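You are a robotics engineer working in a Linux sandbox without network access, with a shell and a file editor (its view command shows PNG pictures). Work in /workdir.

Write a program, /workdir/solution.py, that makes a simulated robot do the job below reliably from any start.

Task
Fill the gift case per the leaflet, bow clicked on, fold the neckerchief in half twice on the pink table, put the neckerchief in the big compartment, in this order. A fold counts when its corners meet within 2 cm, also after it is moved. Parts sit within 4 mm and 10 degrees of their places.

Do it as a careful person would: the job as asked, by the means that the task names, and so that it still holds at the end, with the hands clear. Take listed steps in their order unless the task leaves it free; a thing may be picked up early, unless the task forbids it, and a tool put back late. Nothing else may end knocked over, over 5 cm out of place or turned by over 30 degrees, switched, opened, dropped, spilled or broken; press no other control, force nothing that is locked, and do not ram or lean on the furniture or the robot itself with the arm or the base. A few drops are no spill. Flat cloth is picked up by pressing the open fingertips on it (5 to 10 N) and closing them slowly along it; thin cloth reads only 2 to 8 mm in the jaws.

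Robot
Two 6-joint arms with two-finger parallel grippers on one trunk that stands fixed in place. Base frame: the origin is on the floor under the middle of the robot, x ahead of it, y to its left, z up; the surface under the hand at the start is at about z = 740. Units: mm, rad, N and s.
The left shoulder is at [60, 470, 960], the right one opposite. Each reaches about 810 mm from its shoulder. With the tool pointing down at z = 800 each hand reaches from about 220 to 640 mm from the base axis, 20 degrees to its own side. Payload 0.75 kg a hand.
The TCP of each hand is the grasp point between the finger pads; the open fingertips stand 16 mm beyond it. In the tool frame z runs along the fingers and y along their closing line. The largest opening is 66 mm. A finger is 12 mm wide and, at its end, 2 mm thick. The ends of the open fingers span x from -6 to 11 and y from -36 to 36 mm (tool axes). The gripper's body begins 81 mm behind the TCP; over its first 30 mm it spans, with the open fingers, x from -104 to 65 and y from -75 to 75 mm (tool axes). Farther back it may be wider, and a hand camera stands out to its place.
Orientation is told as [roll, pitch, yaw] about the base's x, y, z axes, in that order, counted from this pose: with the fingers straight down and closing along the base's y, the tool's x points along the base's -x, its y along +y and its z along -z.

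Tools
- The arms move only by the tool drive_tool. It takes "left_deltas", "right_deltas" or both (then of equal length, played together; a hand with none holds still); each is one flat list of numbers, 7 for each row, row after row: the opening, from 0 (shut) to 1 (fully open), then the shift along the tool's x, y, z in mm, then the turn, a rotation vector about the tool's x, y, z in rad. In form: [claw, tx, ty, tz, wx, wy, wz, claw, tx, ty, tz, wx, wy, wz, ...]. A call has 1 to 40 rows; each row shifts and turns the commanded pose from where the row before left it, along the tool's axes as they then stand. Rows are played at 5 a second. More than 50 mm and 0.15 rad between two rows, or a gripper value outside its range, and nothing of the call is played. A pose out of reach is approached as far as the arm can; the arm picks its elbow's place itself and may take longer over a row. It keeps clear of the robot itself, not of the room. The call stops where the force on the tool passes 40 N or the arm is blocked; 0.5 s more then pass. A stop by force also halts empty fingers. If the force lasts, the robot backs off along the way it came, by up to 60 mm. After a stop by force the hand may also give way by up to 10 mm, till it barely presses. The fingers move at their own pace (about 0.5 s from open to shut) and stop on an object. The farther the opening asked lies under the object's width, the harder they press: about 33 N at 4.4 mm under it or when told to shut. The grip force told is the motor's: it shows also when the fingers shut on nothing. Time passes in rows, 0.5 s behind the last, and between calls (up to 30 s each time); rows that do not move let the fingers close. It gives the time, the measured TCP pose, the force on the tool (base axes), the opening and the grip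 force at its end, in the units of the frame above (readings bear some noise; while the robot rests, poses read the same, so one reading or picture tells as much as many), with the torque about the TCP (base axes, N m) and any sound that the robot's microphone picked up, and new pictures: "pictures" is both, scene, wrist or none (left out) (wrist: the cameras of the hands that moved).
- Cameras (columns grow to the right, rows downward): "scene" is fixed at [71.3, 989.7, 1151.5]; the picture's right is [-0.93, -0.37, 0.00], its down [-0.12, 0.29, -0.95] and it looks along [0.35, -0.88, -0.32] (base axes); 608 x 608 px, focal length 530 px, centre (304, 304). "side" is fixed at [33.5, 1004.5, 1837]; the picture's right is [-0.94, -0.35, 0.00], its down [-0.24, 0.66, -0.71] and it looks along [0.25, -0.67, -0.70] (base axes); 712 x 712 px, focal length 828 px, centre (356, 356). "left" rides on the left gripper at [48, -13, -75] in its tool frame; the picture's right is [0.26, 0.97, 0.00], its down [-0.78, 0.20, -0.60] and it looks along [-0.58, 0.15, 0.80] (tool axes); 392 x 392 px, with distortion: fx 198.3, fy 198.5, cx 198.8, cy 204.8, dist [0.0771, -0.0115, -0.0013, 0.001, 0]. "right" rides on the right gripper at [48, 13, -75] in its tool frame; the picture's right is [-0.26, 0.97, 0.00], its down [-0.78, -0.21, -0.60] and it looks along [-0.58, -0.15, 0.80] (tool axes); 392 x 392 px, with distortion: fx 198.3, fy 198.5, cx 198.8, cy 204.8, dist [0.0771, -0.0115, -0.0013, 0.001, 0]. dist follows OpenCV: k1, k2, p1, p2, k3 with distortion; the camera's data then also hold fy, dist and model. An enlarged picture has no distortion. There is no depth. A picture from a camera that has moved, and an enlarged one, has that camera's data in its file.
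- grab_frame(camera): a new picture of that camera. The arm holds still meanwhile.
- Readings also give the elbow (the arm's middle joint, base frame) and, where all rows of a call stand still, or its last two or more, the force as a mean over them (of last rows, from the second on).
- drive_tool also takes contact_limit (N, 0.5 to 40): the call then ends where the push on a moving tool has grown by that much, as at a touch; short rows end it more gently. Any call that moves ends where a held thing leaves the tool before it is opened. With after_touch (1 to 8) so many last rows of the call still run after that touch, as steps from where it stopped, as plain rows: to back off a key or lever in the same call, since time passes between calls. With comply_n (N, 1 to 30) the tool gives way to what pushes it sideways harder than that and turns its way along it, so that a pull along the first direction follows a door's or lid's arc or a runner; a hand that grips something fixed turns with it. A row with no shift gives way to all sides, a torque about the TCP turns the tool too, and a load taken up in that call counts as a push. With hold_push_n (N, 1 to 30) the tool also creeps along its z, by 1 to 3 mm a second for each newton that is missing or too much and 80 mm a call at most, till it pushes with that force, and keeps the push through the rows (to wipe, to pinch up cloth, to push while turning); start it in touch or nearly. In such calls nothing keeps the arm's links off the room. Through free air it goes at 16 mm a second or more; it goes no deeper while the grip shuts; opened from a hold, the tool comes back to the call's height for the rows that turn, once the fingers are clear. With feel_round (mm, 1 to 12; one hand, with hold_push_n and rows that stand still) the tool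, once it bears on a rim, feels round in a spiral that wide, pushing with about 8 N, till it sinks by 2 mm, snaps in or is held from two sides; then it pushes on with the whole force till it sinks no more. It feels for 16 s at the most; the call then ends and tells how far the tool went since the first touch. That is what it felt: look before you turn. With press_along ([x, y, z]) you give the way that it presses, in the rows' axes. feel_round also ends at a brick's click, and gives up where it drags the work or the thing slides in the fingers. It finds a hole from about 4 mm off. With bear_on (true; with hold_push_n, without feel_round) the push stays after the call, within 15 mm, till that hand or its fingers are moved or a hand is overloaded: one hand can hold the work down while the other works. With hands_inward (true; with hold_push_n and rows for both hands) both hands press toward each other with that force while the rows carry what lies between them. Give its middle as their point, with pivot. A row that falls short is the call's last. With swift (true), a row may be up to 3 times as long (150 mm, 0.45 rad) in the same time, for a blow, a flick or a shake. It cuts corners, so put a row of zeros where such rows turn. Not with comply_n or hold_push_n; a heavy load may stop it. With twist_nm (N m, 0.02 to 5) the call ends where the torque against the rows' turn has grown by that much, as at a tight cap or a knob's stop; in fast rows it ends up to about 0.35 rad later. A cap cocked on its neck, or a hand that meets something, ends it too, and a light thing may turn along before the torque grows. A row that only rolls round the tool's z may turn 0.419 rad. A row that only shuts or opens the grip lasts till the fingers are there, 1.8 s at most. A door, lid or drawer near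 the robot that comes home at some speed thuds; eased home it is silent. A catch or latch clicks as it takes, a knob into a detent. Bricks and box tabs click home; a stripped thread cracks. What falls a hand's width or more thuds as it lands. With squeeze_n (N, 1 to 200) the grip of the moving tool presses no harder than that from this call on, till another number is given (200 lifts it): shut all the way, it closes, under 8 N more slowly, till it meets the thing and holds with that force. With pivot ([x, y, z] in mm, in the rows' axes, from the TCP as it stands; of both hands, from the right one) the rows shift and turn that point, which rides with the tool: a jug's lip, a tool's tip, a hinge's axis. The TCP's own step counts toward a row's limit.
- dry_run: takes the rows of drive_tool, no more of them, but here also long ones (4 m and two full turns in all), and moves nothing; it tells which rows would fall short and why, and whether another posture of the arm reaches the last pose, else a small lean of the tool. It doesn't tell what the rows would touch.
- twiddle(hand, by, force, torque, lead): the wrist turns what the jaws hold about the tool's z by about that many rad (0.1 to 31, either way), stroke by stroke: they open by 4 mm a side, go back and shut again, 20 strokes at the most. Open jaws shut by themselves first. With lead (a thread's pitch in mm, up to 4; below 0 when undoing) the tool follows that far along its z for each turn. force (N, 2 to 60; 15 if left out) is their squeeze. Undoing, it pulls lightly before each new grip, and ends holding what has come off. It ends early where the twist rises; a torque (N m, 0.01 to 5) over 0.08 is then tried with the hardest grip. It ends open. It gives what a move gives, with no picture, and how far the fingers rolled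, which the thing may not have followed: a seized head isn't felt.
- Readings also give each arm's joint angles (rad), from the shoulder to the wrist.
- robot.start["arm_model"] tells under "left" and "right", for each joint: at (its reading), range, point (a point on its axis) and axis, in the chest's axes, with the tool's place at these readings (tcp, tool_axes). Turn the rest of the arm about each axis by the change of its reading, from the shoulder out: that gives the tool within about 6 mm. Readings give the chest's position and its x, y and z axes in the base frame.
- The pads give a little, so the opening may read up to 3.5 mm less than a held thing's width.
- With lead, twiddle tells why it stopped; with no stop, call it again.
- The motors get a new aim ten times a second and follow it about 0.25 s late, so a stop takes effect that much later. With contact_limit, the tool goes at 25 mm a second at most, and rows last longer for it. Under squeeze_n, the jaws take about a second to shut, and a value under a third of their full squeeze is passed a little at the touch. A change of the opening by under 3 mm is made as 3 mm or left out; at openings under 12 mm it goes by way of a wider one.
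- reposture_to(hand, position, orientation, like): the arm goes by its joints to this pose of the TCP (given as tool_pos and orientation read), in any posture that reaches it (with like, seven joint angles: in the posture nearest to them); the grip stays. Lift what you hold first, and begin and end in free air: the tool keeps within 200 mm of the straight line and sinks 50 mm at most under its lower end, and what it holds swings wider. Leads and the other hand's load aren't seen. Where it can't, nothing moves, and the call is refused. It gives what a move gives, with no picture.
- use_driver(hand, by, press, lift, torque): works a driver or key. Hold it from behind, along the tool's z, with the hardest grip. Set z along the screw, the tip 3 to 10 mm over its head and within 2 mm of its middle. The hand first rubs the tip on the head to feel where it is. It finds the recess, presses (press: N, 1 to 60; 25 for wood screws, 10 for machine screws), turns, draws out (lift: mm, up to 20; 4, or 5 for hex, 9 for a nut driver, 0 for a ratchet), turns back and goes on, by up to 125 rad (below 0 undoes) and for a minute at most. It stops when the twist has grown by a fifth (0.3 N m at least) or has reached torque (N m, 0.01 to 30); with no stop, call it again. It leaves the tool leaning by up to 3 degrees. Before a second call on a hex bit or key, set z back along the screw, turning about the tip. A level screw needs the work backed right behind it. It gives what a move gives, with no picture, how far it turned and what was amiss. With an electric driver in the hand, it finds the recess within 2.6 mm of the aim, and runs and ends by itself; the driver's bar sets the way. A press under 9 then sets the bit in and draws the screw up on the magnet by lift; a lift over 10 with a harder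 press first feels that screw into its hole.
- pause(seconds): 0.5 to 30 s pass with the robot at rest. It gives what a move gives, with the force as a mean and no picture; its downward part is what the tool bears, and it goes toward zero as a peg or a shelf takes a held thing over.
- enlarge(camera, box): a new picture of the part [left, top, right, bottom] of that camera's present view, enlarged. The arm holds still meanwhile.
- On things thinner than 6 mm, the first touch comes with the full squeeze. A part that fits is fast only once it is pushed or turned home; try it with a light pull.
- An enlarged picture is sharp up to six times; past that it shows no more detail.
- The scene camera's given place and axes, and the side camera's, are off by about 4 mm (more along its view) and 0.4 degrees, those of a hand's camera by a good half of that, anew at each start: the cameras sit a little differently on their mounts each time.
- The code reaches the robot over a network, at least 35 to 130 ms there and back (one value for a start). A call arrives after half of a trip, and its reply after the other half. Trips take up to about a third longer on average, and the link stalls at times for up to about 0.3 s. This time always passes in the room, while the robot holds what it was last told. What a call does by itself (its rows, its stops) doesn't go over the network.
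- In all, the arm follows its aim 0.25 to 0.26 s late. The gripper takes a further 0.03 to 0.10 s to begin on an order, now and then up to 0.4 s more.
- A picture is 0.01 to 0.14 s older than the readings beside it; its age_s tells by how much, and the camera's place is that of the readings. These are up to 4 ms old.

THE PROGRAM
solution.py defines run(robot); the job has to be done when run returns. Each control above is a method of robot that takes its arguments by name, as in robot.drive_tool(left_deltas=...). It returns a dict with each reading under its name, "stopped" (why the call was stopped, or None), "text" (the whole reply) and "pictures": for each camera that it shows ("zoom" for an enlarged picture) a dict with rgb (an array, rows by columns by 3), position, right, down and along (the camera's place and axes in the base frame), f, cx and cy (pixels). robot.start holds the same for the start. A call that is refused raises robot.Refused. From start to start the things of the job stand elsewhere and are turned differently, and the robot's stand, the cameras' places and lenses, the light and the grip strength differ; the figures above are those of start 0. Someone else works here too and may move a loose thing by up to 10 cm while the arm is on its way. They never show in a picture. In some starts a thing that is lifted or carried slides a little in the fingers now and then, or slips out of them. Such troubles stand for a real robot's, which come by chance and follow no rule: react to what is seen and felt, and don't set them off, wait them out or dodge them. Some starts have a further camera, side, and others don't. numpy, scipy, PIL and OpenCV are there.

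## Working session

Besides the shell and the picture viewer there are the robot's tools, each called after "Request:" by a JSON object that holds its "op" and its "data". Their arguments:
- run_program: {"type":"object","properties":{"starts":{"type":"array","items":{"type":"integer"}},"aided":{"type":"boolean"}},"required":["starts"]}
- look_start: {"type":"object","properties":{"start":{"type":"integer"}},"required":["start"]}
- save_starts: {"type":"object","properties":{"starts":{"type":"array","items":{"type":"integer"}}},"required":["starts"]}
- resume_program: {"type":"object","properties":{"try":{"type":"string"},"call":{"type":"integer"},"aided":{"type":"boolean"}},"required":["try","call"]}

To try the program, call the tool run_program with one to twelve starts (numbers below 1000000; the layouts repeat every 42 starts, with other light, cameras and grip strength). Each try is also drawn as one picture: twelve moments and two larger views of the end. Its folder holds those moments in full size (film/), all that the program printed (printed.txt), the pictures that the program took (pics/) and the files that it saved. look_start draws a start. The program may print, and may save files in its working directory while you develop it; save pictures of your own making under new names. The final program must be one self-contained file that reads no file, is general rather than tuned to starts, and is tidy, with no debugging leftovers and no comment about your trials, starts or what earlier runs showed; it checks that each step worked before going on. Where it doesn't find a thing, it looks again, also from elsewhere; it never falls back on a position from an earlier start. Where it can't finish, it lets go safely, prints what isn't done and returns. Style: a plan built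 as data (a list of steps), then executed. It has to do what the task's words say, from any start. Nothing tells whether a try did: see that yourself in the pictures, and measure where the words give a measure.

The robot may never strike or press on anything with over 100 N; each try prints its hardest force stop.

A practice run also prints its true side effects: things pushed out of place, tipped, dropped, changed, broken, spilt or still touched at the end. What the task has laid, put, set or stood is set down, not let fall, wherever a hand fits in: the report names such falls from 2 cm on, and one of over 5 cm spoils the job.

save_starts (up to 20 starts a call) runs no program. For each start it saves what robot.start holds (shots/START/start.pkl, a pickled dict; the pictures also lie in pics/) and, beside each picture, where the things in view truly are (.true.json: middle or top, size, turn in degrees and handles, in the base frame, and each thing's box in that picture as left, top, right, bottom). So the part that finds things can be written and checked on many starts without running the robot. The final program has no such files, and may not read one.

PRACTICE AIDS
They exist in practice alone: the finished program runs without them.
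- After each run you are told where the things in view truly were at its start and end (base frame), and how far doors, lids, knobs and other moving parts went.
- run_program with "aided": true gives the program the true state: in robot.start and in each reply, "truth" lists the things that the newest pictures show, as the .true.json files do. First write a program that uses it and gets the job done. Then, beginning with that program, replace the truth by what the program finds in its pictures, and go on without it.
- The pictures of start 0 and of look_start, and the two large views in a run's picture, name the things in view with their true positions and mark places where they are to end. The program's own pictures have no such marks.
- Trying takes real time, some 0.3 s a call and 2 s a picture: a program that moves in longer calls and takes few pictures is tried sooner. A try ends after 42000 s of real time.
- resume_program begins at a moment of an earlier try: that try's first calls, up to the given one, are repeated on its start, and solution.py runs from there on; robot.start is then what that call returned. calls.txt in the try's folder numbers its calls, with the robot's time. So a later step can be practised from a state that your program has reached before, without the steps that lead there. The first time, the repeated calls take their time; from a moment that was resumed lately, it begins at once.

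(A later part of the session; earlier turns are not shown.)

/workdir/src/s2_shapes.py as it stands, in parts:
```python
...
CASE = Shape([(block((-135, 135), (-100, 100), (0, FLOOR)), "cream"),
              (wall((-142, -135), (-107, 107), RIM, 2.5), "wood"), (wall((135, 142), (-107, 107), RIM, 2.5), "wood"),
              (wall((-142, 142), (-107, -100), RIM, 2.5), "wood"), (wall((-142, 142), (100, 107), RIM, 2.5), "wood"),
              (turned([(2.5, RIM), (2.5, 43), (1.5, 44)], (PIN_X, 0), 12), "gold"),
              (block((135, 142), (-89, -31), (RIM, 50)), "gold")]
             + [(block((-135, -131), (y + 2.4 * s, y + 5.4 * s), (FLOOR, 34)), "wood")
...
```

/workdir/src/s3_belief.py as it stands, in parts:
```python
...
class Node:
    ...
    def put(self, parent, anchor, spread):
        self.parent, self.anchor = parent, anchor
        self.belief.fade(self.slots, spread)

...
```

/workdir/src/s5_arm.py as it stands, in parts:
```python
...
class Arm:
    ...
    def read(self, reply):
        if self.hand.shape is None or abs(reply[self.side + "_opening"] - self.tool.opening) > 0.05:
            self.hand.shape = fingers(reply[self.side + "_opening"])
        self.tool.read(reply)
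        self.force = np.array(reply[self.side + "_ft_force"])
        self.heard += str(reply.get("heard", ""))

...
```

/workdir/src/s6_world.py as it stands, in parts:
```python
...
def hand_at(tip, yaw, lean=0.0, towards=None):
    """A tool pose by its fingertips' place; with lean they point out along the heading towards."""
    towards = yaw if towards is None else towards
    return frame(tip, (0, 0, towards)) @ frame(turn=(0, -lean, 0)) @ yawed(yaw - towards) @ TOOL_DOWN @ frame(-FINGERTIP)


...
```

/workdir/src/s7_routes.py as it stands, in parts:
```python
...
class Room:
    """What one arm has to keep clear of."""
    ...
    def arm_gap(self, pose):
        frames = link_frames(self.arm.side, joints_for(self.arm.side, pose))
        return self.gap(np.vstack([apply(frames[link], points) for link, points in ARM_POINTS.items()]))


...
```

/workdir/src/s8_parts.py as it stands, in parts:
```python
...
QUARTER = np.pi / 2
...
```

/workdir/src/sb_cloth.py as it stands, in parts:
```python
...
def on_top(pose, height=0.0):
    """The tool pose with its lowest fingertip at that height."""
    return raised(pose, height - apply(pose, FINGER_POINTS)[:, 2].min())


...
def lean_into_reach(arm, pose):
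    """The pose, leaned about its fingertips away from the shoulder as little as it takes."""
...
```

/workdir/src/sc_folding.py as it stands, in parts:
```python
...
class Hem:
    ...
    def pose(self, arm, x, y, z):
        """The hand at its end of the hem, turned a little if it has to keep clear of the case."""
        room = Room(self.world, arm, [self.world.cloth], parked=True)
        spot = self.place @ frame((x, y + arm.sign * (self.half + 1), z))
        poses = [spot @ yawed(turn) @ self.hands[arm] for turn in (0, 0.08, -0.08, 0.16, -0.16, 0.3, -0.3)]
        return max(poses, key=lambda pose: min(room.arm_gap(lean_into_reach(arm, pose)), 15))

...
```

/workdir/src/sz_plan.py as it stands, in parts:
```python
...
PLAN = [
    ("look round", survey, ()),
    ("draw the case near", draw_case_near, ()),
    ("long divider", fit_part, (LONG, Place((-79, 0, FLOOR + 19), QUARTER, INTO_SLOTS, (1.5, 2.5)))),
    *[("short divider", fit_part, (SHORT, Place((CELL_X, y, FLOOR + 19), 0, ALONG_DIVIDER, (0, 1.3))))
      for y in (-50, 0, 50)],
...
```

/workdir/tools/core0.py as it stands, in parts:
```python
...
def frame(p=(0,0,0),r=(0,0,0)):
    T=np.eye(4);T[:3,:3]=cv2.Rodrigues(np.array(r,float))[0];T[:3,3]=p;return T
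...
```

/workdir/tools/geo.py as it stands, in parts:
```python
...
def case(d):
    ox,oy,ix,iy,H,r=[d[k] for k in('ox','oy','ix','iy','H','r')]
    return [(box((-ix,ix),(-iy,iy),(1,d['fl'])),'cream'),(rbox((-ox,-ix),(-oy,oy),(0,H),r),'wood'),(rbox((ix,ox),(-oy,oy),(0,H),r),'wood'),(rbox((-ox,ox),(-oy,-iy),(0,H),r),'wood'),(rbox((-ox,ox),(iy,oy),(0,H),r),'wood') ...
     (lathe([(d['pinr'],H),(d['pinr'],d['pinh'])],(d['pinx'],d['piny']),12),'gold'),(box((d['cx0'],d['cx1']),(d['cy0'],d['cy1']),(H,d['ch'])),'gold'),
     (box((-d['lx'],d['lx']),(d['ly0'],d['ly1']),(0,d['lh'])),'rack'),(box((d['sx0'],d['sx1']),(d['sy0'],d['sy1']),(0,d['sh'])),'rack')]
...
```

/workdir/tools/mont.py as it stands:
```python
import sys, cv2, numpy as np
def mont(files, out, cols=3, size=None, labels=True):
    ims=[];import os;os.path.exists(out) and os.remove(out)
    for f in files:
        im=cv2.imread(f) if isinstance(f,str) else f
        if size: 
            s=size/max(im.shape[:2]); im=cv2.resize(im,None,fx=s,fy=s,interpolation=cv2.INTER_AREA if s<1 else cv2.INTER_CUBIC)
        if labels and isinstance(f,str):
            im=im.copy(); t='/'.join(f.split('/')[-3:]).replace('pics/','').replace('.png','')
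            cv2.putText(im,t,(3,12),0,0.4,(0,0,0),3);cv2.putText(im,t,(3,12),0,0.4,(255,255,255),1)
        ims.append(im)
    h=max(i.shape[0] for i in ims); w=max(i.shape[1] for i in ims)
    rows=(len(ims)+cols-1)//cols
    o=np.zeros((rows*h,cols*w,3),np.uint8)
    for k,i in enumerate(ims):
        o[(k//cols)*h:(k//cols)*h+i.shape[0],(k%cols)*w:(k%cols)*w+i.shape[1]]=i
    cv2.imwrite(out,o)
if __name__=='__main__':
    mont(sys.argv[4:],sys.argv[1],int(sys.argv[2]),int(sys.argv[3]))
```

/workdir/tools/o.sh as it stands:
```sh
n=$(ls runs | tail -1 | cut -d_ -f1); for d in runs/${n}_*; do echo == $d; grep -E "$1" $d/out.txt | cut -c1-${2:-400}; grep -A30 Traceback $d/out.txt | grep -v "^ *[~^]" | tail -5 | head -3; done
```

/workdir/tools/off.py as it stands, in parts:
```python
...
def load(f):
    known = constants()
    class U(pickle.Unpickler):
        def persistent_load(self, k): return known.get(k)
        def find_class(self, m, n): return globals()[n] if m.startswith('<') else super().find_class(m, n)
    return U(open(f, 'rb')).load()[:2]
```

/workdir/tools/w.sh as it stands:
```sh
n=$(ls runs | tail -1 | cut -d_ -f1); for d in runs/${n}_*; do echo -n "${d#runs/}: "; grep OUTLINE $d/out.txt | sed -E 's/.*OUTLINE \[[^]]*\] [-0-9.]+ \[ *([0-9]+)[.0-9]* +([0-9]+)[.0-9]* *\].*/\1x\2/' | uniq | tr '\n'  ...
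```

Request:
{"op": "run_program", "data": {"starts": [3,11,23,26,22,21], "aided": true}}

```text
start 3: the program ran to its end; ended at 454 s after 261 calls; force stops 0; side effects: none; picture: runs/063_start3/film.png
truly, at the start (base frame, mm): long divider middle [468.0, 384.0, 759.0], turned -105.0 degrees; short divider middle [285.0, 333.0, 765.0], turned -90.0 degrees; short divider middle [285.0, 297.0, 765.0], turned -90.0 degrees; short divider middle [285.0, 261.0, 765.0], turned -90.0 degrees; greeting card middle [285.0, 369.0, 767.0], turned 0.0 degrees; soap box middle [658.0, 245.0, 779.0], turned 167.0 degrees; rose water bottle middle [659.0, 353.0, 785.0], turned -116.0 degrees; amber oil bottle middle [554.0, 239.0, 785.0], turned -101.0 degrees; incense box middle [275.0, 497.0, 779.0], turned 113.0 degrees; red bow middle [359.0, 325.0, 752.0], turned -66.0 degrees; neckerchief middle [482.0, -276.0, 740.0], its own corners [[321.0, -97.0, 740.0], [303.0, -437.0, 740.0], [643.0, -455.0, 740.0], [661.0, -115.0, 740.0]], 100% lying open; pink table top [580.0, -70.0, 740.0], turned -90.0 degrees; big compartment top [447.0, 45.0, 746.0], turned -90.0 degrees; gift case middle [415.0, 45.0, 765.0], turned -90.0 degrees
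truly, at the end (base frame, mm): long divider middle [468.0, 384.0, 759.0], turned -105.0 degrees; short divider middle [285.0, 333.0, 765.0], turned -90.0 degrees; short divider middle [285.0, 297.0, 765.0], turned -90.0 degrees; short divider middle [285.0, 261.0, 765.0], turned -90.0 degrees; greeting card middle [285.0, 369.0, 767.0], turned 0.0 degrees; soap box middle [658.0, 245.0, 779.0], turned 167.0 degrees; rose water bottle middle [659.0, 353.0, 785.0], turned -116.0 degrees; amber oil bottle middle [554.0, 239.0, 785.0], turned -101.0 degrees; incense box middle [275.0, 497.0, 779.0], turned 113.0 degrees; red bow middle [359.0, 325.0, 752.0], turned -66.0 degrees; neckerchief middle [423.0, 67.0, 750.0], its own corners [[355.0, 2.0, 746.0], [365.0, -7.0, 749.0], [361.0, -5.0, 751.0], [365.0, 0.0, 746.0]], 21% lying open; pink table top [580.0, -70.0, 740.0], turned -90.0 degrees; big compartment top [429.0, 64.0, 746.0], turned -90.0 degrees; gift case middle [398.0, 64.0, 765.0], turned -90.0 degrees; gift case leaflet middle [781.0, -74.0, 873.0], turned -79.0 degrees

start 11: the program ran to its end; ended at 413 s after 251 calls; force stops 0; side effects: none; picture: runs/063_start11/film.png
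truly, at the start (base frame, mm): long divider middle [415.0, 202.0, 765.0], turned 0.0 degrees; short divider middle [285.0, 333.0, 765.0], turned -90.0 degrees; short divider middle [285.0, 297.0, 765.0], turned -90.0 degrees; short divider middle [285.0, 261.0, 765.0], turned -90.0 degrees; greeting card middle [285.0, 369.0, 767.0], turned 0.0 degrees; soap box middle [551.0, 257.0, 779.0], turned 176.0 degrees; rose water bottle middle [300.0, 423.0, 785.0], turned -16.0 degrees; amber oil bottle middle [443.0, 290.0, 785.0], turned -166.0 degrees; incense box middle [514.0, 453.0, 779.0], turned 153.0 degrees; red bow middle [519.0, 362.0, 752.0], turned -11.0 degrees; neckerchief middle [414.0, -343.0, 740.0], its own corners [[303.0, -130.0, 740.0], [201.0, -454.0, 740.0], [525.0, -556.0, 740.0], [627.0, -232.0, 740.0]], 100% lying open; pink table top [580.0, -70.0, 740.0], turned -90.0 degrees; big compartment top [447.0, 45.0, 746.0], turned -90.0 degrees; gift case middle [415.0, 45.0, 765.0], turned -90.0 degrees; gift case leaflet middle [750.0, 93.0, 873.0], turned -73.0 degrees
truly, at the end (base frame, mm): long divider middle [415.0, 202.0, 765.0], turned 0.0 degrees; short divider middle [285.0, 333.0, 765.0], turned -90.0 degrees; short divider middle [285.0, 297.0, 765.0], turned -90.0 degrees; short divider middle [285.0, 261.0, 765.0], turned -90.0 degrees; greeting card middle [285.0, 369.0, 767.0], turned 0.0 degrees; soap box middle [551.0, 257.0, 779.0], turned 176.0 degrees; rose water bottle middle [300.0, 423.0, 785.0], turned -16.0 degrees; amber oil bottle middle [443.0, 290.0, 785.0], turned -166.0 degrees; incense box middle [514.0, 453.0, 779.0], turned 153.0 degrees; red bow middle [519.0, 362.0, 752.0], turned -11.0 degrees;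 neckerchief middle [426.0, 79.0, 750.0], its own corners [[350.0, 19.0, 748.0], [360.0, 21.0, 750.0], [356.0, 17.0, 748.0], [363.0, 9.0, 746.0]], 21% lying open; pink table top [580.0, -70.0, 740.0], turned -90.0 degrees; big compartment top [426.0, 67.0, 746.0], turned -90.0 degrees; gift case middle [395.0, 67.0, 765.0], turned -90.0 degrees; gift case leaflet middle [750.0, 93.0, 873.0], turned -73.0 degrees

start 23: the program ran to its end; ended at 416 s after 253 calls; force stops 0; side effects: none; picture: runs/063_start23/film.png
truly, at the start (base frame, mm): long divider middle [415.0, 202.0, 765.0], turned 0.0 degrees; short divider middle [285.0, 333.0, 765.0], turned -90.0 degrees; short divider middle [285.0, 297.0, 765.0], turned -90.0 degrees; short divider middle [285.0, 261.0, 765.0], turned -90.0 degrees; greeting card middle [285.0, 369.0, 767.0], turned 0.0 degrees; soap box middle [519.0, 256.0, 779.0], turned 65.0 degrees; rose water bottle middle [562.0, 458.0, 785.0], turned 149.0 degrees; amber oil bottle middle [474.0, 414.0, 785.0], turned -39.0 degrees; incense box middle [657.0, 367.0, 779.0], turned -83.0 degrees; red bow middle [612.0, 234.0, 752.0], turned -30.0 degrees; neckerchief middle [404.0, -264.0, 740.0], its own corners [[224.0, -104.0, 740.0], [244.0, -444.0, 740.0], [584.0, -424.0, 740.0], [564.0, -84.0, 740.0]], 100% lying open; pink table top [580.0, -70.0, 740.0], turned -90.0 degrees; big compartment top [447.0, 45.0, 746.0], turned -90.0 degrees; gift case middle [415.0, 45.0, 765.0], turned -90.0 degrees
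truly, at the end (base frame, mm): long divider middle [415.0, 202.0, 765.0], turned 0.0 degrees; short divider middle [285.0, 333.0, 765.0], turned -90.0 degrees; short divider middle [285.0, 297.0, 765.0], turned -90.0 degrees; short divider middle [285.0, 261.0, 765.0], turned -90.0 degrees; greeting card middle [285.0, 369.0, 767.0], turned 0.0 degrees; soap box middle [519.0, 256.0, 779.0], turned 65.0 degrees; rose water bottle middle [562.0, 458.0, 785.0], turned 149.0 degrees; amber oil bottle middle [474.0, 414.0, 785.0], turned -39.0 degrees; incense box middle [657.0, 367.0, 779.0], turned -83.0 degrees; red bow middle [612.0, 234.0, 752.0], turned -30.0 degrees; neckerchief middle [427.0, 81.0, 750.0], its own corners [[380.0, 5.0, 748.0], [368.0, 6.0, 747.0], [374.0, 16.0, 747.0], [372.0, 7.0, 746.0]], 21% lying open; pink table top [580.0, -70.0, 740.0], turned -90.0 degrees; big compartment top [427.0, 65.0, 746.0], turned -90.0 degrees; gift case middle [395.0, 65.0, 765.0], turned -90.0 degrees; gift case leaflet middle [784.0, 36.0, 873.0], turned -83.0 degrees

start 26: the program ran to its end; ended at 416 s after 240 calls; force stops 0; side effects: none; picture: runs/063_start26/film.png
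truly, at the start (base frame, mm): long divider middle [415.0, 202.0, 765.0], turned 0.0 degrees; short divider middle [285.0, 333.0, 765.0], turned -90.0 degrees; short divider middle [285.0, 297.0, 765.0], turned -90.0 degrees; short divider middle [285.0, 261.0, 765.0], turned -90.0 degrees; greeting card middle [285.0, 369.0, 767.0], turned 0.0 degrees; soap box middle [487.0, 357.0, 779.0], turned -92.0 degrees; rose water bottle middle [421.0, 292.0, 785.0], turned -76.0 degrees; amber oil bottle middle [359.0, 388.0, 785.0], turned -124.0 degrees; incense box middle [532.0, 261.0, 779.0], turned 137.0 degrees; red bow middle [610.0, 222.0, 752.0], turned 19.0 degrees; neckerchief middle [417.0, -299.0, 740.0], its own corners [[243.0, -133.0, 740.0], [251.0, -473.0, 740.0], [591.0, -465.0, 740.0], [583.0, -125.0, 740.0]], 100% lying open; pink table top [580.0, -70.0, 740.0], turned -90.0 degrees; big compartment top [447.0, 45.0, 746.0], turned -90.0 degrees; gift case middle [415.0, 45.0, 765.0], turned -90.0 degrees
truly, at the end (base frame, mm): long divider middle [415.0, 202.0, 765.0], turned 0.0 degrees; short divider middle [285.0, 333.0, 765.0], turned -90.0 degrees; short divider middle [285.0, 297.0, 765.0], turned -90.0 degrees; short divider middle [285.0, 261.0, 765.0], turned -90.0 degrees; greeting card middle [285.0, 369.0, 767.0], turned 0.0 degrees; soap box middle [487.0, 357.0, 779.0], turned -92.0 degrees; rose water bottle middle [421.0, 292.0, 785.0], turned -76.0 degrees; amber oil bottle middle [359.0, 388.0, 785.0], turned -124.0 degrees; incense box middle [532.0, 261.0, 779.0], turned 137.0 degrees; red bow middle [610.0, 222.0, 752.0], turned 19.0 degrees; neckerchief middle [426.0, 77.0, 749.0], its own corners [[356.0, 12.0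, 749.0], [362.0, 12.0, 755.0], [365.0, 12.0, 754.0], [363.0, 9.0, 746.0]], 21% lying open; pink table top [580.0, -70.0, 740.0], turned -90.0 degrees; big compartment top [428.0, 66.0, 746.0], turned -90.0 degrees; gift case middle [396.0, 66.0, 765.0], turned -90.0 degrees; gift case leaflet middle [795.0, -8.0, 873.0], turned -95.0 degrees

start 22: the program ran to its end; ended at 443 s after 263 calls; force stops 0; side effects: none; picture: runs/063_start22/film.png
truly, at the start (base frame, mm): long divider middle [415.0, 202.0, 765.0], turned 0.0 degrees; short divider middle [285.0, 333.0, 765.0], turned -90.0 degrees; short divider middle [285.0, 297.0, 765.0], turned -90.0 degrees; short divider middle [285.0, 261.0, 765.0], turned -90.0 degrees; greeting card middle [285.0, 369.0, 767.0], turned 0.0 degrees; soap box middle [602.0, 103.0, 779.0], turned 173.0 degrees; rose water bottle middle [471.0, 330.0, 785.0], turned -171.0 degrees; amber oil bottle middle [723.0, 257.0, 785.0], turned 48.0 degrees; incense box middle [383.0, 275.0, 779.0], turned -15.0 degrees; red bow middle [586.0, 363.0, 752.0], turned -71.0 degrees; neckerchief middle [386.0, -344.0, 740.0], its own corners [[219.0, -171.0, 740.0], [213.0, -511.0, 740.0], [553.0, -517.0, 740.0], [559.0, -177.0, 740.0]], 100% lying open; pink table top [580.0, -70.0, 740.0], turned -90.0 degrees; big compartment top [447.0, 45.0, 746.0], turned -90.0 degrees; gift case middle [415.0, 45.0, 765.0], turned -90.0 degrees
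truly, at the end (base frame, mm): long divider middle [415.0, 202.0, 765.0], turned 0.0 degrees; short divider middle [285.0, 333.0, 765.0], turned -90.0 degrees; short divider middle [285.0, 297.0, 765.0], turned -90.0 degrees; short divider middle [285.0, 261.0, 765.0], turned -90.0 degrees; greeting card middle [285.0, 369.0, 767.0], turned 0.0 degrees; soap box middle [602.0, 103.0, 779.0], turned 173.0 degrees; rose water bottle middle [471.0, 330.0, 785.0], turned -171.0 degrees; amber oil bottle middle [723.0, 257.0, 785.0], turned 48.0 degrees; incense box middle [383.0, 275.0, 779.0], turned -15.0 degrees; red bow middle [586.0, 363.0, 752.0], turned -71.0 degrees; neckerchief middle [426.0, 82.0, 750.0], its own corners [[359.0, 17.0, 746.0], [367.0, 20.0, 752.0], [361.0, 21.0, 753.0], [357.0, 18.0, 746.0]], 21% lying open; pink table top [580.0, -70.0, 740.0], turned -90.0 degrees; big compartment top [428.0, 64.0, 746.0], turned -90.0 degrees; gift case middle [396.0, 64.0, 765.0], turned -90.0 degrees; gift case leaflet middle [805.0, -26.0, 873.0], turned -79.0 degrees

start 21: the program ran to its end; ended at 403 s after 228 calls; force stops 0; side effects: none; picture: runs/063_start21/film.png
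truly, at the start (base frame, mm): long divider middle [330.0, 277.0, 759.0], turned 5.0 degrees; short divider middle [285.0, 383.0, 765.0], turned -90.0 degrees; short divider middle [285.0, 347.0, 765.0], turned -90.0 degrees; short divider middle [285.0, 311.0, 765.0], turned -90.0 degrees; greeting card middle [285.0, 419.0, 767.0], turned 0.0 degrees; soap box middle [527.0, 305.0, 779.0], turned -95.0 degrees; rose water bottle middle [595.0, 329.0, 785.0], turned 92.0 degrees; amber oil bottle middle [574.0, 458.0, 785.0], turned -176.0 degrees; incense box middle [556.0, 392.0, 779.0], turned 60.0 degrees; red bow middle [470.0, 395.0, 752.0], turned -157.0 degrees; neckerchief middle [376.0, -246.0, 740.0], its own corners [[205.0, -77.0, 740.0], [207.0, -417.0, 740.0], [547.0, -415.0, 740.0], [545.0, -75.0, 740.0]], 100% lying open; pink table top [580.0, -20.0, 740.0], turned -90.0 degrees; big compartment top [447.0, 95.0, 746.0], turned -90.0 degrees; gift case middle [415.0, 95.0, 765.0], turned -90.0 degrees
truly, at the end (base frame, mm): long divider middle [330.0, 277.0, 759.0], turned 5.0 degrees; short divider middle [285.0, 383.0, 765.0], turned -90.0 degrees; short divider middle [285.0, 347.0, 765.0], turned -90.0 degrees; short divider middle [285.0, 311.0, 765.0], turned -90.0 degrees; greeting card middle [285.0, 419.0, 767.0], turned 0.0 degrees; soap box middle [527.0, 305.0, 779.0], turned -95.0 degrees; rose water bottle middle [595.0, 329.0, 785.0], turned 92.0 degrees; amber oil bottle middle [574.0, 458.0, 785.0], turned -176.0 degrees; incense box middle [556.0, 392.0, 779.0], turned 60.0 degrees; red bow middle [470.0, 395.0, 752.0], turned -157.0 degrees; neckerchief middle [437.0, 41.0, 756.0], its own corners [[381.0, -5.0, 788.0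], [385.0, 1.0, 790.0], [377.0, 0.0, 785.0], [379.0, -5.0, 785.0]], 17% lying open; pink table top [580.0, -20.0, 740.0], turned -90.0 degrees; big compartment top [447.0, 95.0, 746.0], turned -90.0 degrees; gift case middle [415.0, 95.0, 765.0], turned -90.0 degrees
```

```bash
cd /workdir && sh tools/o.sh 'VARIANT|gap|TROUBLE|INSIDE' 200; grep -E "GAP|STAGE|TEST|STOP" runs/063_start21/out.txt | tail -12; sh tools/w.sh; python3 tools/mont.py tmp/m.png 6 300 runs/063*/c*END2.jpg runs/063*/c*INCASE4.jpg
```

```text
== runs/063_start11
152 REL1 gap 22 xy 14 [[5,-13,17],[0,5,8]] [1,-6] 17 0.50
273 LAND2 gap 31 xy 26 [[-11,-9,15],[-26,-3,17],[-24,-11,17]] [-3,2] 22 0.24
280 REL2 gap 25 xy 23 [[-11,-7,15],[-15,-5,12],[-18,-14,10]] [-3,2] 23 0.24
301 END2 gap 14 xy 14 [[-9,-11,2],[-12,-3,3],[-10,-9,3]] [-6,1] 24 0.25
370 FLAT4 gap 15 xy 15 [[-10,-11,2],[-12,-1,3],[-12,-6,3]] [70,-77] 24 0.24
404 INCASE4 gap 17 xy 16 [[-10,-13,2],[-12,-3,4],[-8,-7,2]] [59,-62] 28 0.21
409 TROUBLE an edge of the neckerchief is hidden
413 TROUBLE an edge of the neckerchief is hidden
== runs/063_start21
143 REL1 gap 7 xy 6 [[-2,-5,1],[2,6,3]] [-2,-7] 18 0.48
264 LAND2 gap 33 xy 26 [[-1,1,1],[-26,-1,21],[-25,-4,11]] [-5,-5] 21 0.23
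272 REL2 gap 18 xy 18 [[-1,2,1],[-10,2,14],[-17,-4,4]] [-1,-4] 20 0.23
293 END2 gap 16 xy 16 [[0,1,1],[-4,8,6],[-15,-2,4]] [-2,-2] 20 0.23
361 FLAT4 gap 17 xy 16 [[-1,2,1],[-5,8,6],[-16,-3,4]] [82,-71] 20 0.23
387 TROUBLE out of reach
402 TROUBLE an edge of the neckerchief is hidden
== runs/063_start22
156 REL1 gap 13 xy 9 [[-2,-9,9],[3,4,8]] [1,-8] 16 0.49
274 LAND2 gap 37 xy 34 [[-5,3,12],[-33,5,15],[-30,-1,10]] [0,-4] 21 0.24
285 REL2 gap 21 xy 19 [[-4,3,11],[-12,4,16],[-19,-1,8]] [0,-4] 19 0.24
307 END2 gap 12 xy 10 [[-1,3,1],[-4,10,6],[-10,2,4]] [-3,-2] 18 0.23
398 FLAT4 gap 11 xy 10 [[-1,1,1],[-3,8,6],[-10,2,5]] [70,-76] 18 0.24
433 INCASE4 gap 12 xy 10 [[1,2,0],[-2,10,6],[-3,4,7]] [48,-70] 35 0.21
439 TROUBLE an edge of the neckerchief is hidden
442 TROUBLE an edge of the neckerchief is hidden
== runs/063_start23
157 REL1 gap 12 xy 7 [[-7,-2,5],[2,7,10]] [0,-7] 10 0.49
279 LAND2 gap 34 xy 29 [[1,9,4],[-24,4,24],[-26,-1,10]] [-4,-5] 24 0.23
286 REL2 gap 19 xy 19 [[1,9,3],[-5,8,3],[-16,0,3]] [-4,-5] 18 0.23
306 END2 gap 17 xy 17 [[2,8,3],[-3,-2,1],[-15,5,3]] [-1,-5] 18 0.23
373 FLAT4 gap 17 xy 17 [[2,7,3],[-3,-2,1],[-15,6,2]] [72,-80] 18 0.23
407 INCASE4 gap 13 xy 13 [[2,8,2],[1,-4,1],[-9,2,1]] [60,-55] 35 0.21
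412 TROUBLE an edge of the neckerchief is hidden
416 TROUBLE an edge of the neckerchief is hidden
== runs/063_start26
160 REL1 gap 10 xy 8 [[3,-7,7],[3,3,7]] [0,-5] 9 0.50
280 LAND2 gap 37 xy 27 [[-3,-4,8],[-27,-6,25],[-25,-9,15]] [-2,1] 25 0.24
287 REL2 gap 24 xy 19 [[-2,-4,5],[-13,-12,16],[-17,-10,10]] [-2,1] 25 0.24
308 END2 gap 12 xy 11 [[-2,-6,1],[-4,-3,7],[-9,-5,6]] [-1,2] 25 0.24
376 FLAT4 gap 12 xy 11 [[-2,-5,1],[-5,-2,6],[-10,-4,6]] [76,-71] 26 0.24
410 INCASE4 gap 10 xy 9 [[-3,-7,3],[-3,-1,9],[-3,2,8]] [58,-64] 28 0.21
416 INSIDE [76.3 83.5  7.1] [-9.7  2.9]
== runs/063_start3
166 REL1 gap 12 xy 12 [[9,-8,2],[2,5,5]] [0,-6] 6 0.49
293 LAND2 gap 35 xy 31 [[-3,-8,0],[-29,-12,16],[-25,-11,13]] [-2,4] 21 0.24
299 REL2 gap 23 xy 21 [[-3,-9,0],[-17,-11,11],[-18,-12,8]] [-2,4] 19 0.24
322 END2 gap 13 xy 13 [[-4,-9,0],[-1,-1,4],[-10,-8,4]] [3,5] 20 0.24
390 FLAT4 gap 11 xy 10 [[-3,-9,0],[-1,-1,4],[-8,-6,5]] [78,-70] 20 0.23
425 INCASE4 gap 15 xy 14 [[-1,-10,0],[8,1,3],[5,-3,5]] [55,-52] 33 0.21
431 INSIDE [85.4 91.   7.1] [-17.4   7.5]
445 SLID4 gap 14 xy 13 [[-2,-10,0],[7,0,3],[5,-4,5]] [65,-64] 32 0.21
445 TROUBLE it lay against a wall
454 INSIDE [67.9 83.4  7.1] [-4.3  2.5]
82 STAGE [-5.9  1. ] 1.54
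111 TEST ['r', 'l'] [1.7, 1.5]
189 STAGE [-59.  -92.6] -2.78
212 STAGE [ 0.1 -4.8] 0.40
242 TEST ['r', 'l'] [2.0, 1.7]
307 STAGE [  98.3 -147.8] 90.00
336 STAGE [ 5.2 11.9] -10.75
361 STAGE [ 1.1 -1.1] 0.94
379 TEST ['r'] [2.7]
382 GAP 30
384 GAP 30
387 GAP 30
063_start11: 333x160 329x161 328x161 152x164 150x164 149x165 
063_start21: 333x145 329x149 332x145 151x152 149x152 149x153 
063_start22: 331x160 330x160 331x160 150x125 148x125 148x163 149x163 
063_start23: 333x154 331x154 333x154 152x157 152x156 152x158 151x157 
063_start26: 335x159 334x159 152x164 151x163 151x164 150x165 132x160 
063_start3: 332x148 329x153 329x154 150x163 150x164 123x157 124x159 
```

View /workdir/tmp/m.png

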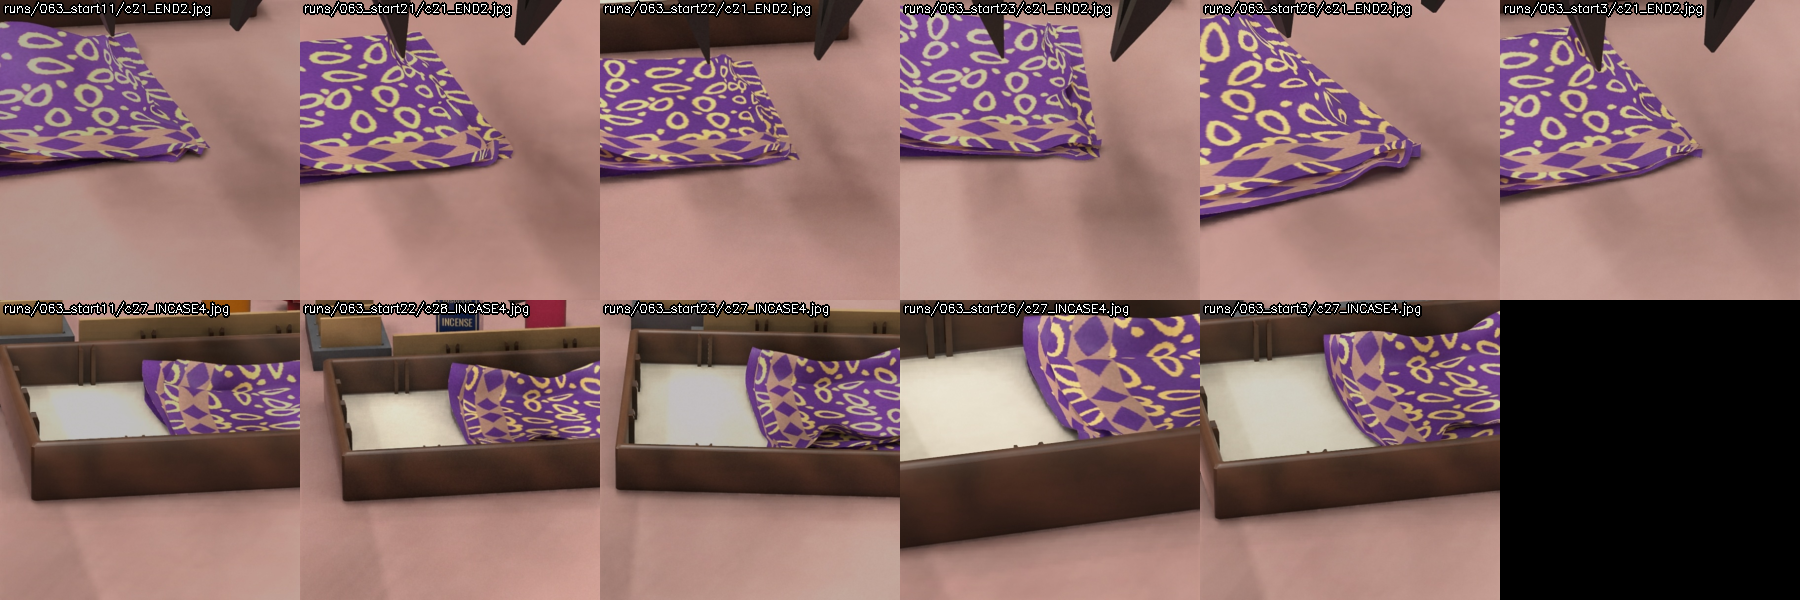

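```bash
cd /workdir && cat tools/off.py; grep -E "HELD1|SEEN" runs/063_start11/out.txt | head -5; grep HELD1 runs/06[23]*/out.txt | cut -d' ' -f2-; cat > tmp/t.py <<'EOF'
exec(open('tools/off.py').read())
EOF
python3 tools/mont.py tmp/m.png 3 600 runs/063*/c*REL1.jpg
```

```text
# offline: exec(open('tools/off.py').read()); world, extra = load('runs/.../cp_x.pkl')
import glob, sys, types, pickle
src = ''.join(open(f).read() for f in sorted(glob.glob('src/s*.py')) + ['src/dev.py'])
exec(src)
def load(f):
    known = constants()
    class U(pickle.Unpickler):
        def persistent_load(self, k): return known.get(k)
        def find_class(self, m, n): return globals()[n] if m.startswith('<') else super().find_class(m, n)
    return U(open(f, 'rb')).load()[:2]
126 HELD1 [[-3,-12,7]] [[-1,11,6]] 30 21
133 SEEN left [[0,1,0]]
133 SEEN right [[0,-5,0]]
140 SEEN left [[0,-4,0]]
140 SEEN right [[0,-5,0]]
HELD1 [[-1,-16,7]] [[-3,12,5]] 30 18
HELD1 [[-2,-12,8]] [[-1,13,8]] 30 24
HELD1 [[0,-11,9]] [[-1,15,2]] 30 23
HELD1 [[-2,-13,3]] [[-11,8,-14]] 30 20
HELD1 [[-2,9,1]] 23
HELD1 [[-1,-11,9]] [[-14,13,-34]] 30 23
HELD1 [[-1,8,7]] 21
HELD1 [[-1,-14,8]] [[-16,12,-22]] 30 22
HELD1 [[-2,14,1]] 21
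HELD1 [[-3,-12,7]] [[-1,11,6]] 30 21
HELD1 [[-3,-12,8]] [[-1,14,2]] 30 30
HELD1 [[0,-14,7]] [[-1,13,2]] 30 19
HELD1 [[-3,-13,9]] [[-2,16,0]] 30 20
HELD1 [[-2,-12,8]] [[-1,15,1]] 30 23
HELD1 [[0,-12,8]] [[-2,15,4]] 30 15
```

View /workdir/tmp/m.png

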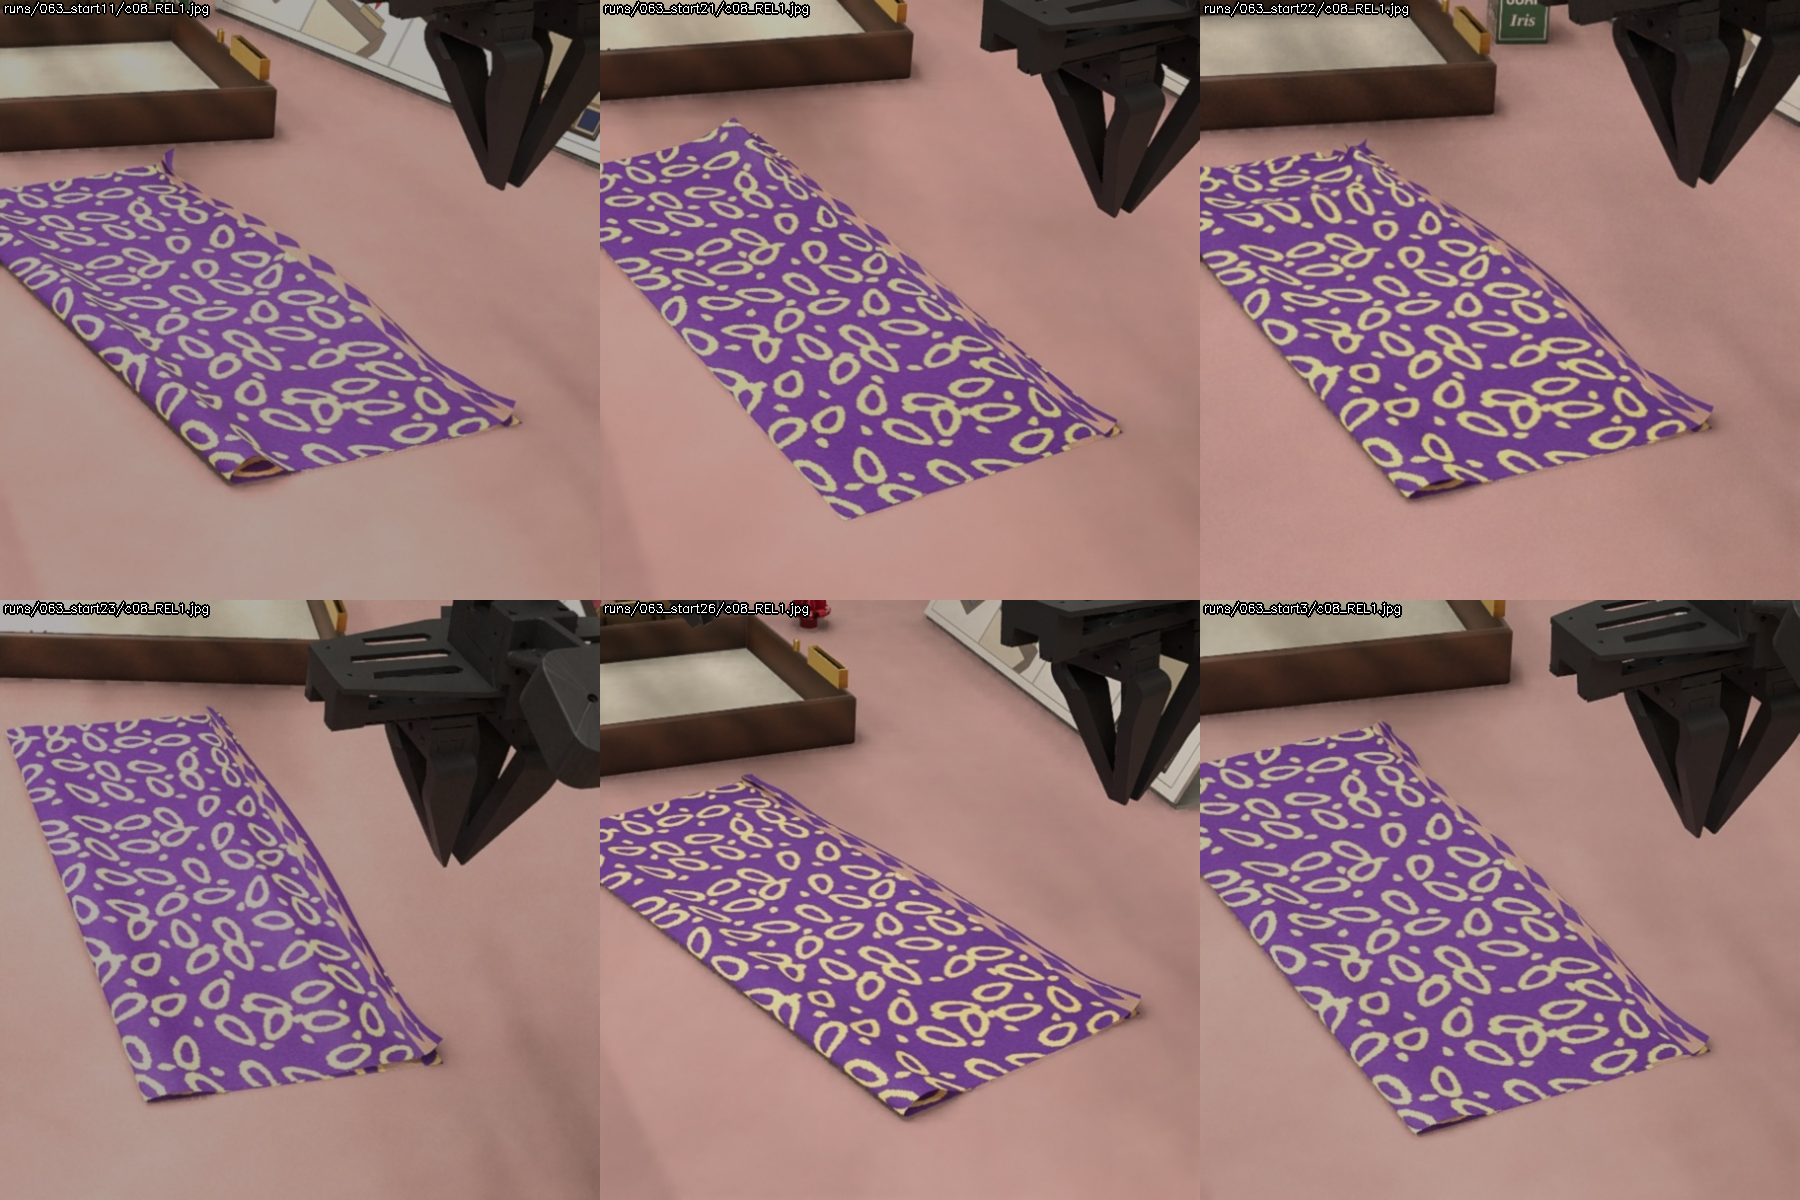

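```bash
cd /workdir && for d in runs/06[0-3]_* runs/05[89]_*; do echo $d $(grep -E "CORNER left|touch left|TEST" $d/out.txt | head -3 | cut -d' ' -f2- | tr -s ' ' | tr -d '\n' | sed 's/CORNER left//; s/touch left/ t/'); done | cut -c6-170
cat > tmp/t.py <<'EOF'
exec(open('tools/off.py').read())
world, _ = load('runs/063_start21/cp_ready.pkl')
world.things=[world.case, world.cloth]
for cx,cy in ((396,-34),(396,16),(396,66),(415,95),(396,116),(415,145),(415,195),(415,245)):
    world.case.put(None, frame((cx,cy,740)), np.zeros(6))
    for side in ('right','left'):
        arm=world.arms[side]
        for yaw in (QUARTER,-QUARTER):
            middle=world.case.pose() @ frame((32-8, 0, 0), (0, 0, -QUARTER)); out=[]
            for x,z in ((175,0),(135,62),(75,58),(20,45),(-34,16),(-58,16)):
                try:
                    p=lean_into_reach(arm, middle@frame((x,0,z))@on_top(hand_at((0,0,0),yaw)))
                    K = world.case.pose(); r = Room(world, arm, world.things, parked=True)
                    r.solids += [(CASE, inv(K))] + [(a[0].shape, inv(K @ a[1].local)) for _, _, a in PLAN if len(a) == 2 and isinstance(a[0], Kind)]
                    out.append('%.2f/%d'%(np.arccos(-p[2,2]), r.arm_gap(p)))
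                except Trouble: out.append('-')
            if out.count('-')<4: print(cx,cy,side,round(yaw),*out)
EOF
python3 tmp/t.py
```

```text
060_start1 [[-1,-2,0]] t [ 0.3 -1.4 0.5] [-0.1 -7.4 -0.2] [-2.2 4.6 15.1]TEST ['r', 'l'] [1.8, 1.8]
060_start15 [[0,-2,0]] t [ 0.7 -1.1 0.6] [-3.3 -4.7 -2.3] [ 1.4 -2.8 10.7]TEST ['r', 'l'] [1.6, 1.6]
060_start19 [[0,-3,0]] t [ 1.6 -0.8 0.2] [-5.6 -4.2 -4.9] [ 1. -2.4 12.7]TEST ['r', 'l'] [1.7, 1.7]
060_start20 [[0,-2,0]] t [-0.2 -1.3 0.5] [ 1.1 -7. -0.4] [ 1.9 -1.1 15.6]TEST ['r', 'l'] [1.5, 1.5]
060_start22 [[0,-3,0]] t [-0.1 -1.9 0.2] [ 0.5 -7.3 2.4] [ 0.1 -0.7 13.1]TEST ['r', 'l'] [1.7, 1.7]
060_start7 [[-1,-3,0]] t [ 0.3 -0.4 0.2] [-1.2 -1.3 1. ] [ 1.6 -3.2 13.6]TEST ['r', 'l'] [1.8, 1.8]
061_start1
062_start1 [[0,-3,0]] t [ 0.9 -2.7 0.6] [-0.8 -4.5 0.5] [-0.8 0.6 16.4]TEST ['r', 'l'] [1.8, 1.8]
062_start15 [[-1,-1,0]] t [ 0.2 -1.3 0.7] [-2.6 3. -2.4] [-1.7 3.3 14.4]TEST ['r', 'l'] [1.6, 1.6]
062_start19 [[-1,-1,0]] t [0.4 0.2 0.5] [-0.7 -3.2 -0.2] [ 1.7 -4.8 13.9]TEST ['r', 'l'] [1.7, 1.7]
062_start20 [[-1,-2,0]] t [ 0.1 -0. 0.6] [-2.8 -6.9 -5.5] [ 1.6 -3.8 15.2]TEST ['r', 'l'] [1.8, 0.0]
062_start22 [[0,-3,0]] t [0.8 0.5 0.2] [ -0.3 -10. -1.8] [ 3.5 -5.2 15.3]TEST ['r', 'l'] [1.7, 0.0]
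062_start7 [[-2,-3,0]] t [ 0.6 -1.2 0.7] [-1.7 3.6 -2.9] [-0.3 2.8 11.5]TEST ['r', 'l'] [1.8, 0.0]
063_start11 [[0,-2,0]] t [-0.1 0.5 0.3] [ 1.7 -15.9 -1.6] [-0.1 -3.7 11.3]TEST ['r', 'l'] [1.6, 1.6]
063_start21 [[1,-1,0]] t [0.9 0.5 0.5] [-5.4 -9.1 -3.9] [ 1. -0.1 11.3]TEST ['r', 'l'] [1.7, 1.5]
063_start22 [[0,-3,0]] t [ 0.5 -0.5 0.2] [-1.7 -6.5 -2.7] [ 2.5 -3.9 11.6]TEST ['r', 'l'] [1.7, 1.4]
063_start23 [[0,-2,0]] t [ 0.7 -1.8 0.1] [ 2.5 -14.3 0.7] [ 1.3 -5.4 13.4]TEST ['r', 'l'] [1.6, 1.6]
063_start26 [[-1,-1,0]] t [ 0.8 -0.5 0.2] [ -0.8 -11. 2.9] [-2.4 5.7 16.7]TEST ['r', 'l'] [1.9, 1.6]
063_start3 [[-1,-2,0]] t [ 0. -1.3 0.1] [-2.6 -7.7 0.9] [ 1.6 -3.4 14. ]TEST ['r', 'l'] [1.6, 1.6]
058_start1 [[2,-4,0]] t [ 0.8 -0.8 0.2] [-1.2 0.9 -0.9] [-1.9 3. 15.9]TEST ['r', 'l'] [1.8, 1.8]
058_start15 [[0,-1,0]] t [0.6 0.6 0.5] [-1. -3.6 -6.7] [ 1.9 -4.7 14.7]TEST ['r', 'l'] [1.6, 1.6]
058_start19 [[0,-4,0]] t [-0.1 -1.8 0.6] [ 0.3 -4.8 -1. ] [-1.6 4.2 14.8]TEST ['r', 'l'] [1.7, 1.7]
058_start20 [[0,-4,0]] t [-1.1 0.6 0. ] [4.7 0.2 2.8] [-0.1 -0.3 12.4]TEST ['r', 'l'] [1.8, 1.5]
058_start22 [[-1,-3,0]] t [ 0.3 -0.3 0.2] [-3.5 -0.5 -7.6] [ 2.4 -6.5 13.3]TEST ['r', 'l'] [1.7, 1.7]
058_start7 [[1,-4,0]] t [0.8 0.6 0.1] [-3.5 4.6 -6.9] [ 0.4 0. 12.9]TEST ['r', 'l'] [1.8, 1.8]
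059_start1 [[0,-3,0]] t [-0.6 0.3 0.3] [ 2.1 -3.7 -4. ] [-1.4 4.6 15. ]TEST ['r', 'l'] [1.8, 1.6]
059_start15 [[0,0,0]] t [ 0.2 -2.4 0.6] [-5.1 -8.7 -0.6] [ 0.6 -2.1 12. ]TEST ['r', 'l'] [1.9, 1.9]
059_start19 [[0,-4,0]] t [ 0.8 -1.7 0.6] [-2. -5.8 -5. ] [ 0.5 -2.1 14.7]TEST ['r', 'l'] [1.7, 1.7]
059_start20 [[0,-3,0]] t [ 0. -0.3 0.5] [ 1.4 -1.6 -2.8] [ 0.7 0.6 13.7]TEST ['r', 'l'] [1.5, 1.2]
059_start22 [[0,-3,0]] t [-0. -2.5 0.1] [ 3.6 -9.7 2.4] [ 0.7 -1.4 12. ]TEST ['r', 'l'] [1.7, 1.7]
059_start7 [[0,-2,0]] t [ 0. -0.6 0.4] [-4.3 -5. -4.8] [-1.5 2.4 12.3]TEST ['r', 'l'] [1.4, 1.8]
396 -34 right 2 0.00/30 0.00/30 0.00/30 0.00/30 0.00/30 0.08/30
396 -34 right -2 0.00/30 0.00/30 0.00/30 0.00/30 0.00/30 0.06/27
396 -34 left 2 - 0.75/19 0.43/30 0.21/30 0.02/30 0.00/30
396 -34 left -2 - 0.73/7 0.41/30 0.18/30 0.00/30 0.00/30
396 16 right 2 0.00/30 0.00/30 0.00/30 0.00/30 0.18/30 0.28/30
396 16 right -2 0.00/30 0.00/30 0.00/30 0.00/30 0.16/19 0.26/7
396 16 left 2 - 0.48/30 0.23/30 0.02/30 0.00/30 0.00/30
396 16 left -2 - 0.45/30 0.21/30 0.00/30 0.00/30 0.00/30
396 66 right 2 0.00/30 0.00/30 0.00/30 0.15/30 0.40/29 0.52/21
396 66 right -2 0.00/30 0.00/30 0.00/30 0.12/30 0.38/-4 0.50/2
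396 66 left 2 0.51/13 0.27/30 0.04/30 0.00/30 0.00/30 0.00/30
396 66 left -2 0.49/4 0.25/30 0.02/30 0.00/30 0.00/30 0.00/30
415 95 right 2 0.00/30 0.00/30 0.11/30 0.32/30 0.61/15 0.79/6
415 95 right -2 0.00/30 0.00/30 0.08/30 0.29/30 0.59/-5 0.77/-9
415 95 left 2 0.42/19 0.21/30 0.00/30 0.00/30 0.00/30 0.00/30
415 95 left -2 0.40/15 0.19/30 0.00/30 0.00/30 0.00/30 0.00/30
396 116 right 2 0.00/30 0.00/30 0.13/30 0.35/30 0.67/12 -
396 116 right -2 0.00/30 0.00/30 0.11/30 0.33/30 0.65/-6 -
396 116 left 2 0.27/29 0.08/30 0.00/30 0.00/30 0.00/30 0.00/30
396 116 left -2 0.25/29 0.06/30 0.00/30 0.00/30 0.00/30 0.00/30
415 145 right 2 0.00/30 0.07/30 0.29/30 0.54/23 - -
415 145 right -2 0.00/30 0.05/30 0.27/30 0.52/15 - -
415 145 left 2 0.21/30 0.03/30 0.00/30 0.00/30 0.00/30 0.00/30
415 145 left -2 0.18/30 0.00/30 0.00/30 0.00/30 0.00/30 0.00/30
415 195 right 2 0.14/30 0.26/30 0.51/30 0.88/9 - -
415 195 right -2 0.11/30 0.23/30 0.48/30 0.86/0 - -
415 195 left 2 0.02/30 0.00/30 0.00/30 0.00/30 0.00/30 0.00/30
415 195 left -2 0.00/30 0.00/30 0.00/30 0.00/30 0.00/30 0.00/30
415 245 right 2 0.34/30 0.46/30 0.79/21 - - -
415 245 right -2 0.32/30 0.43/30 0.77/26 - - -
415 245 left 2 0.00/30 0.00/30 0.00/30 0.00/30 0.00/30 0.00/30
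415 245 left -2 0.00/30 0.00/30 0.00/30 0.00/30 0.00/30 0.00/30
```

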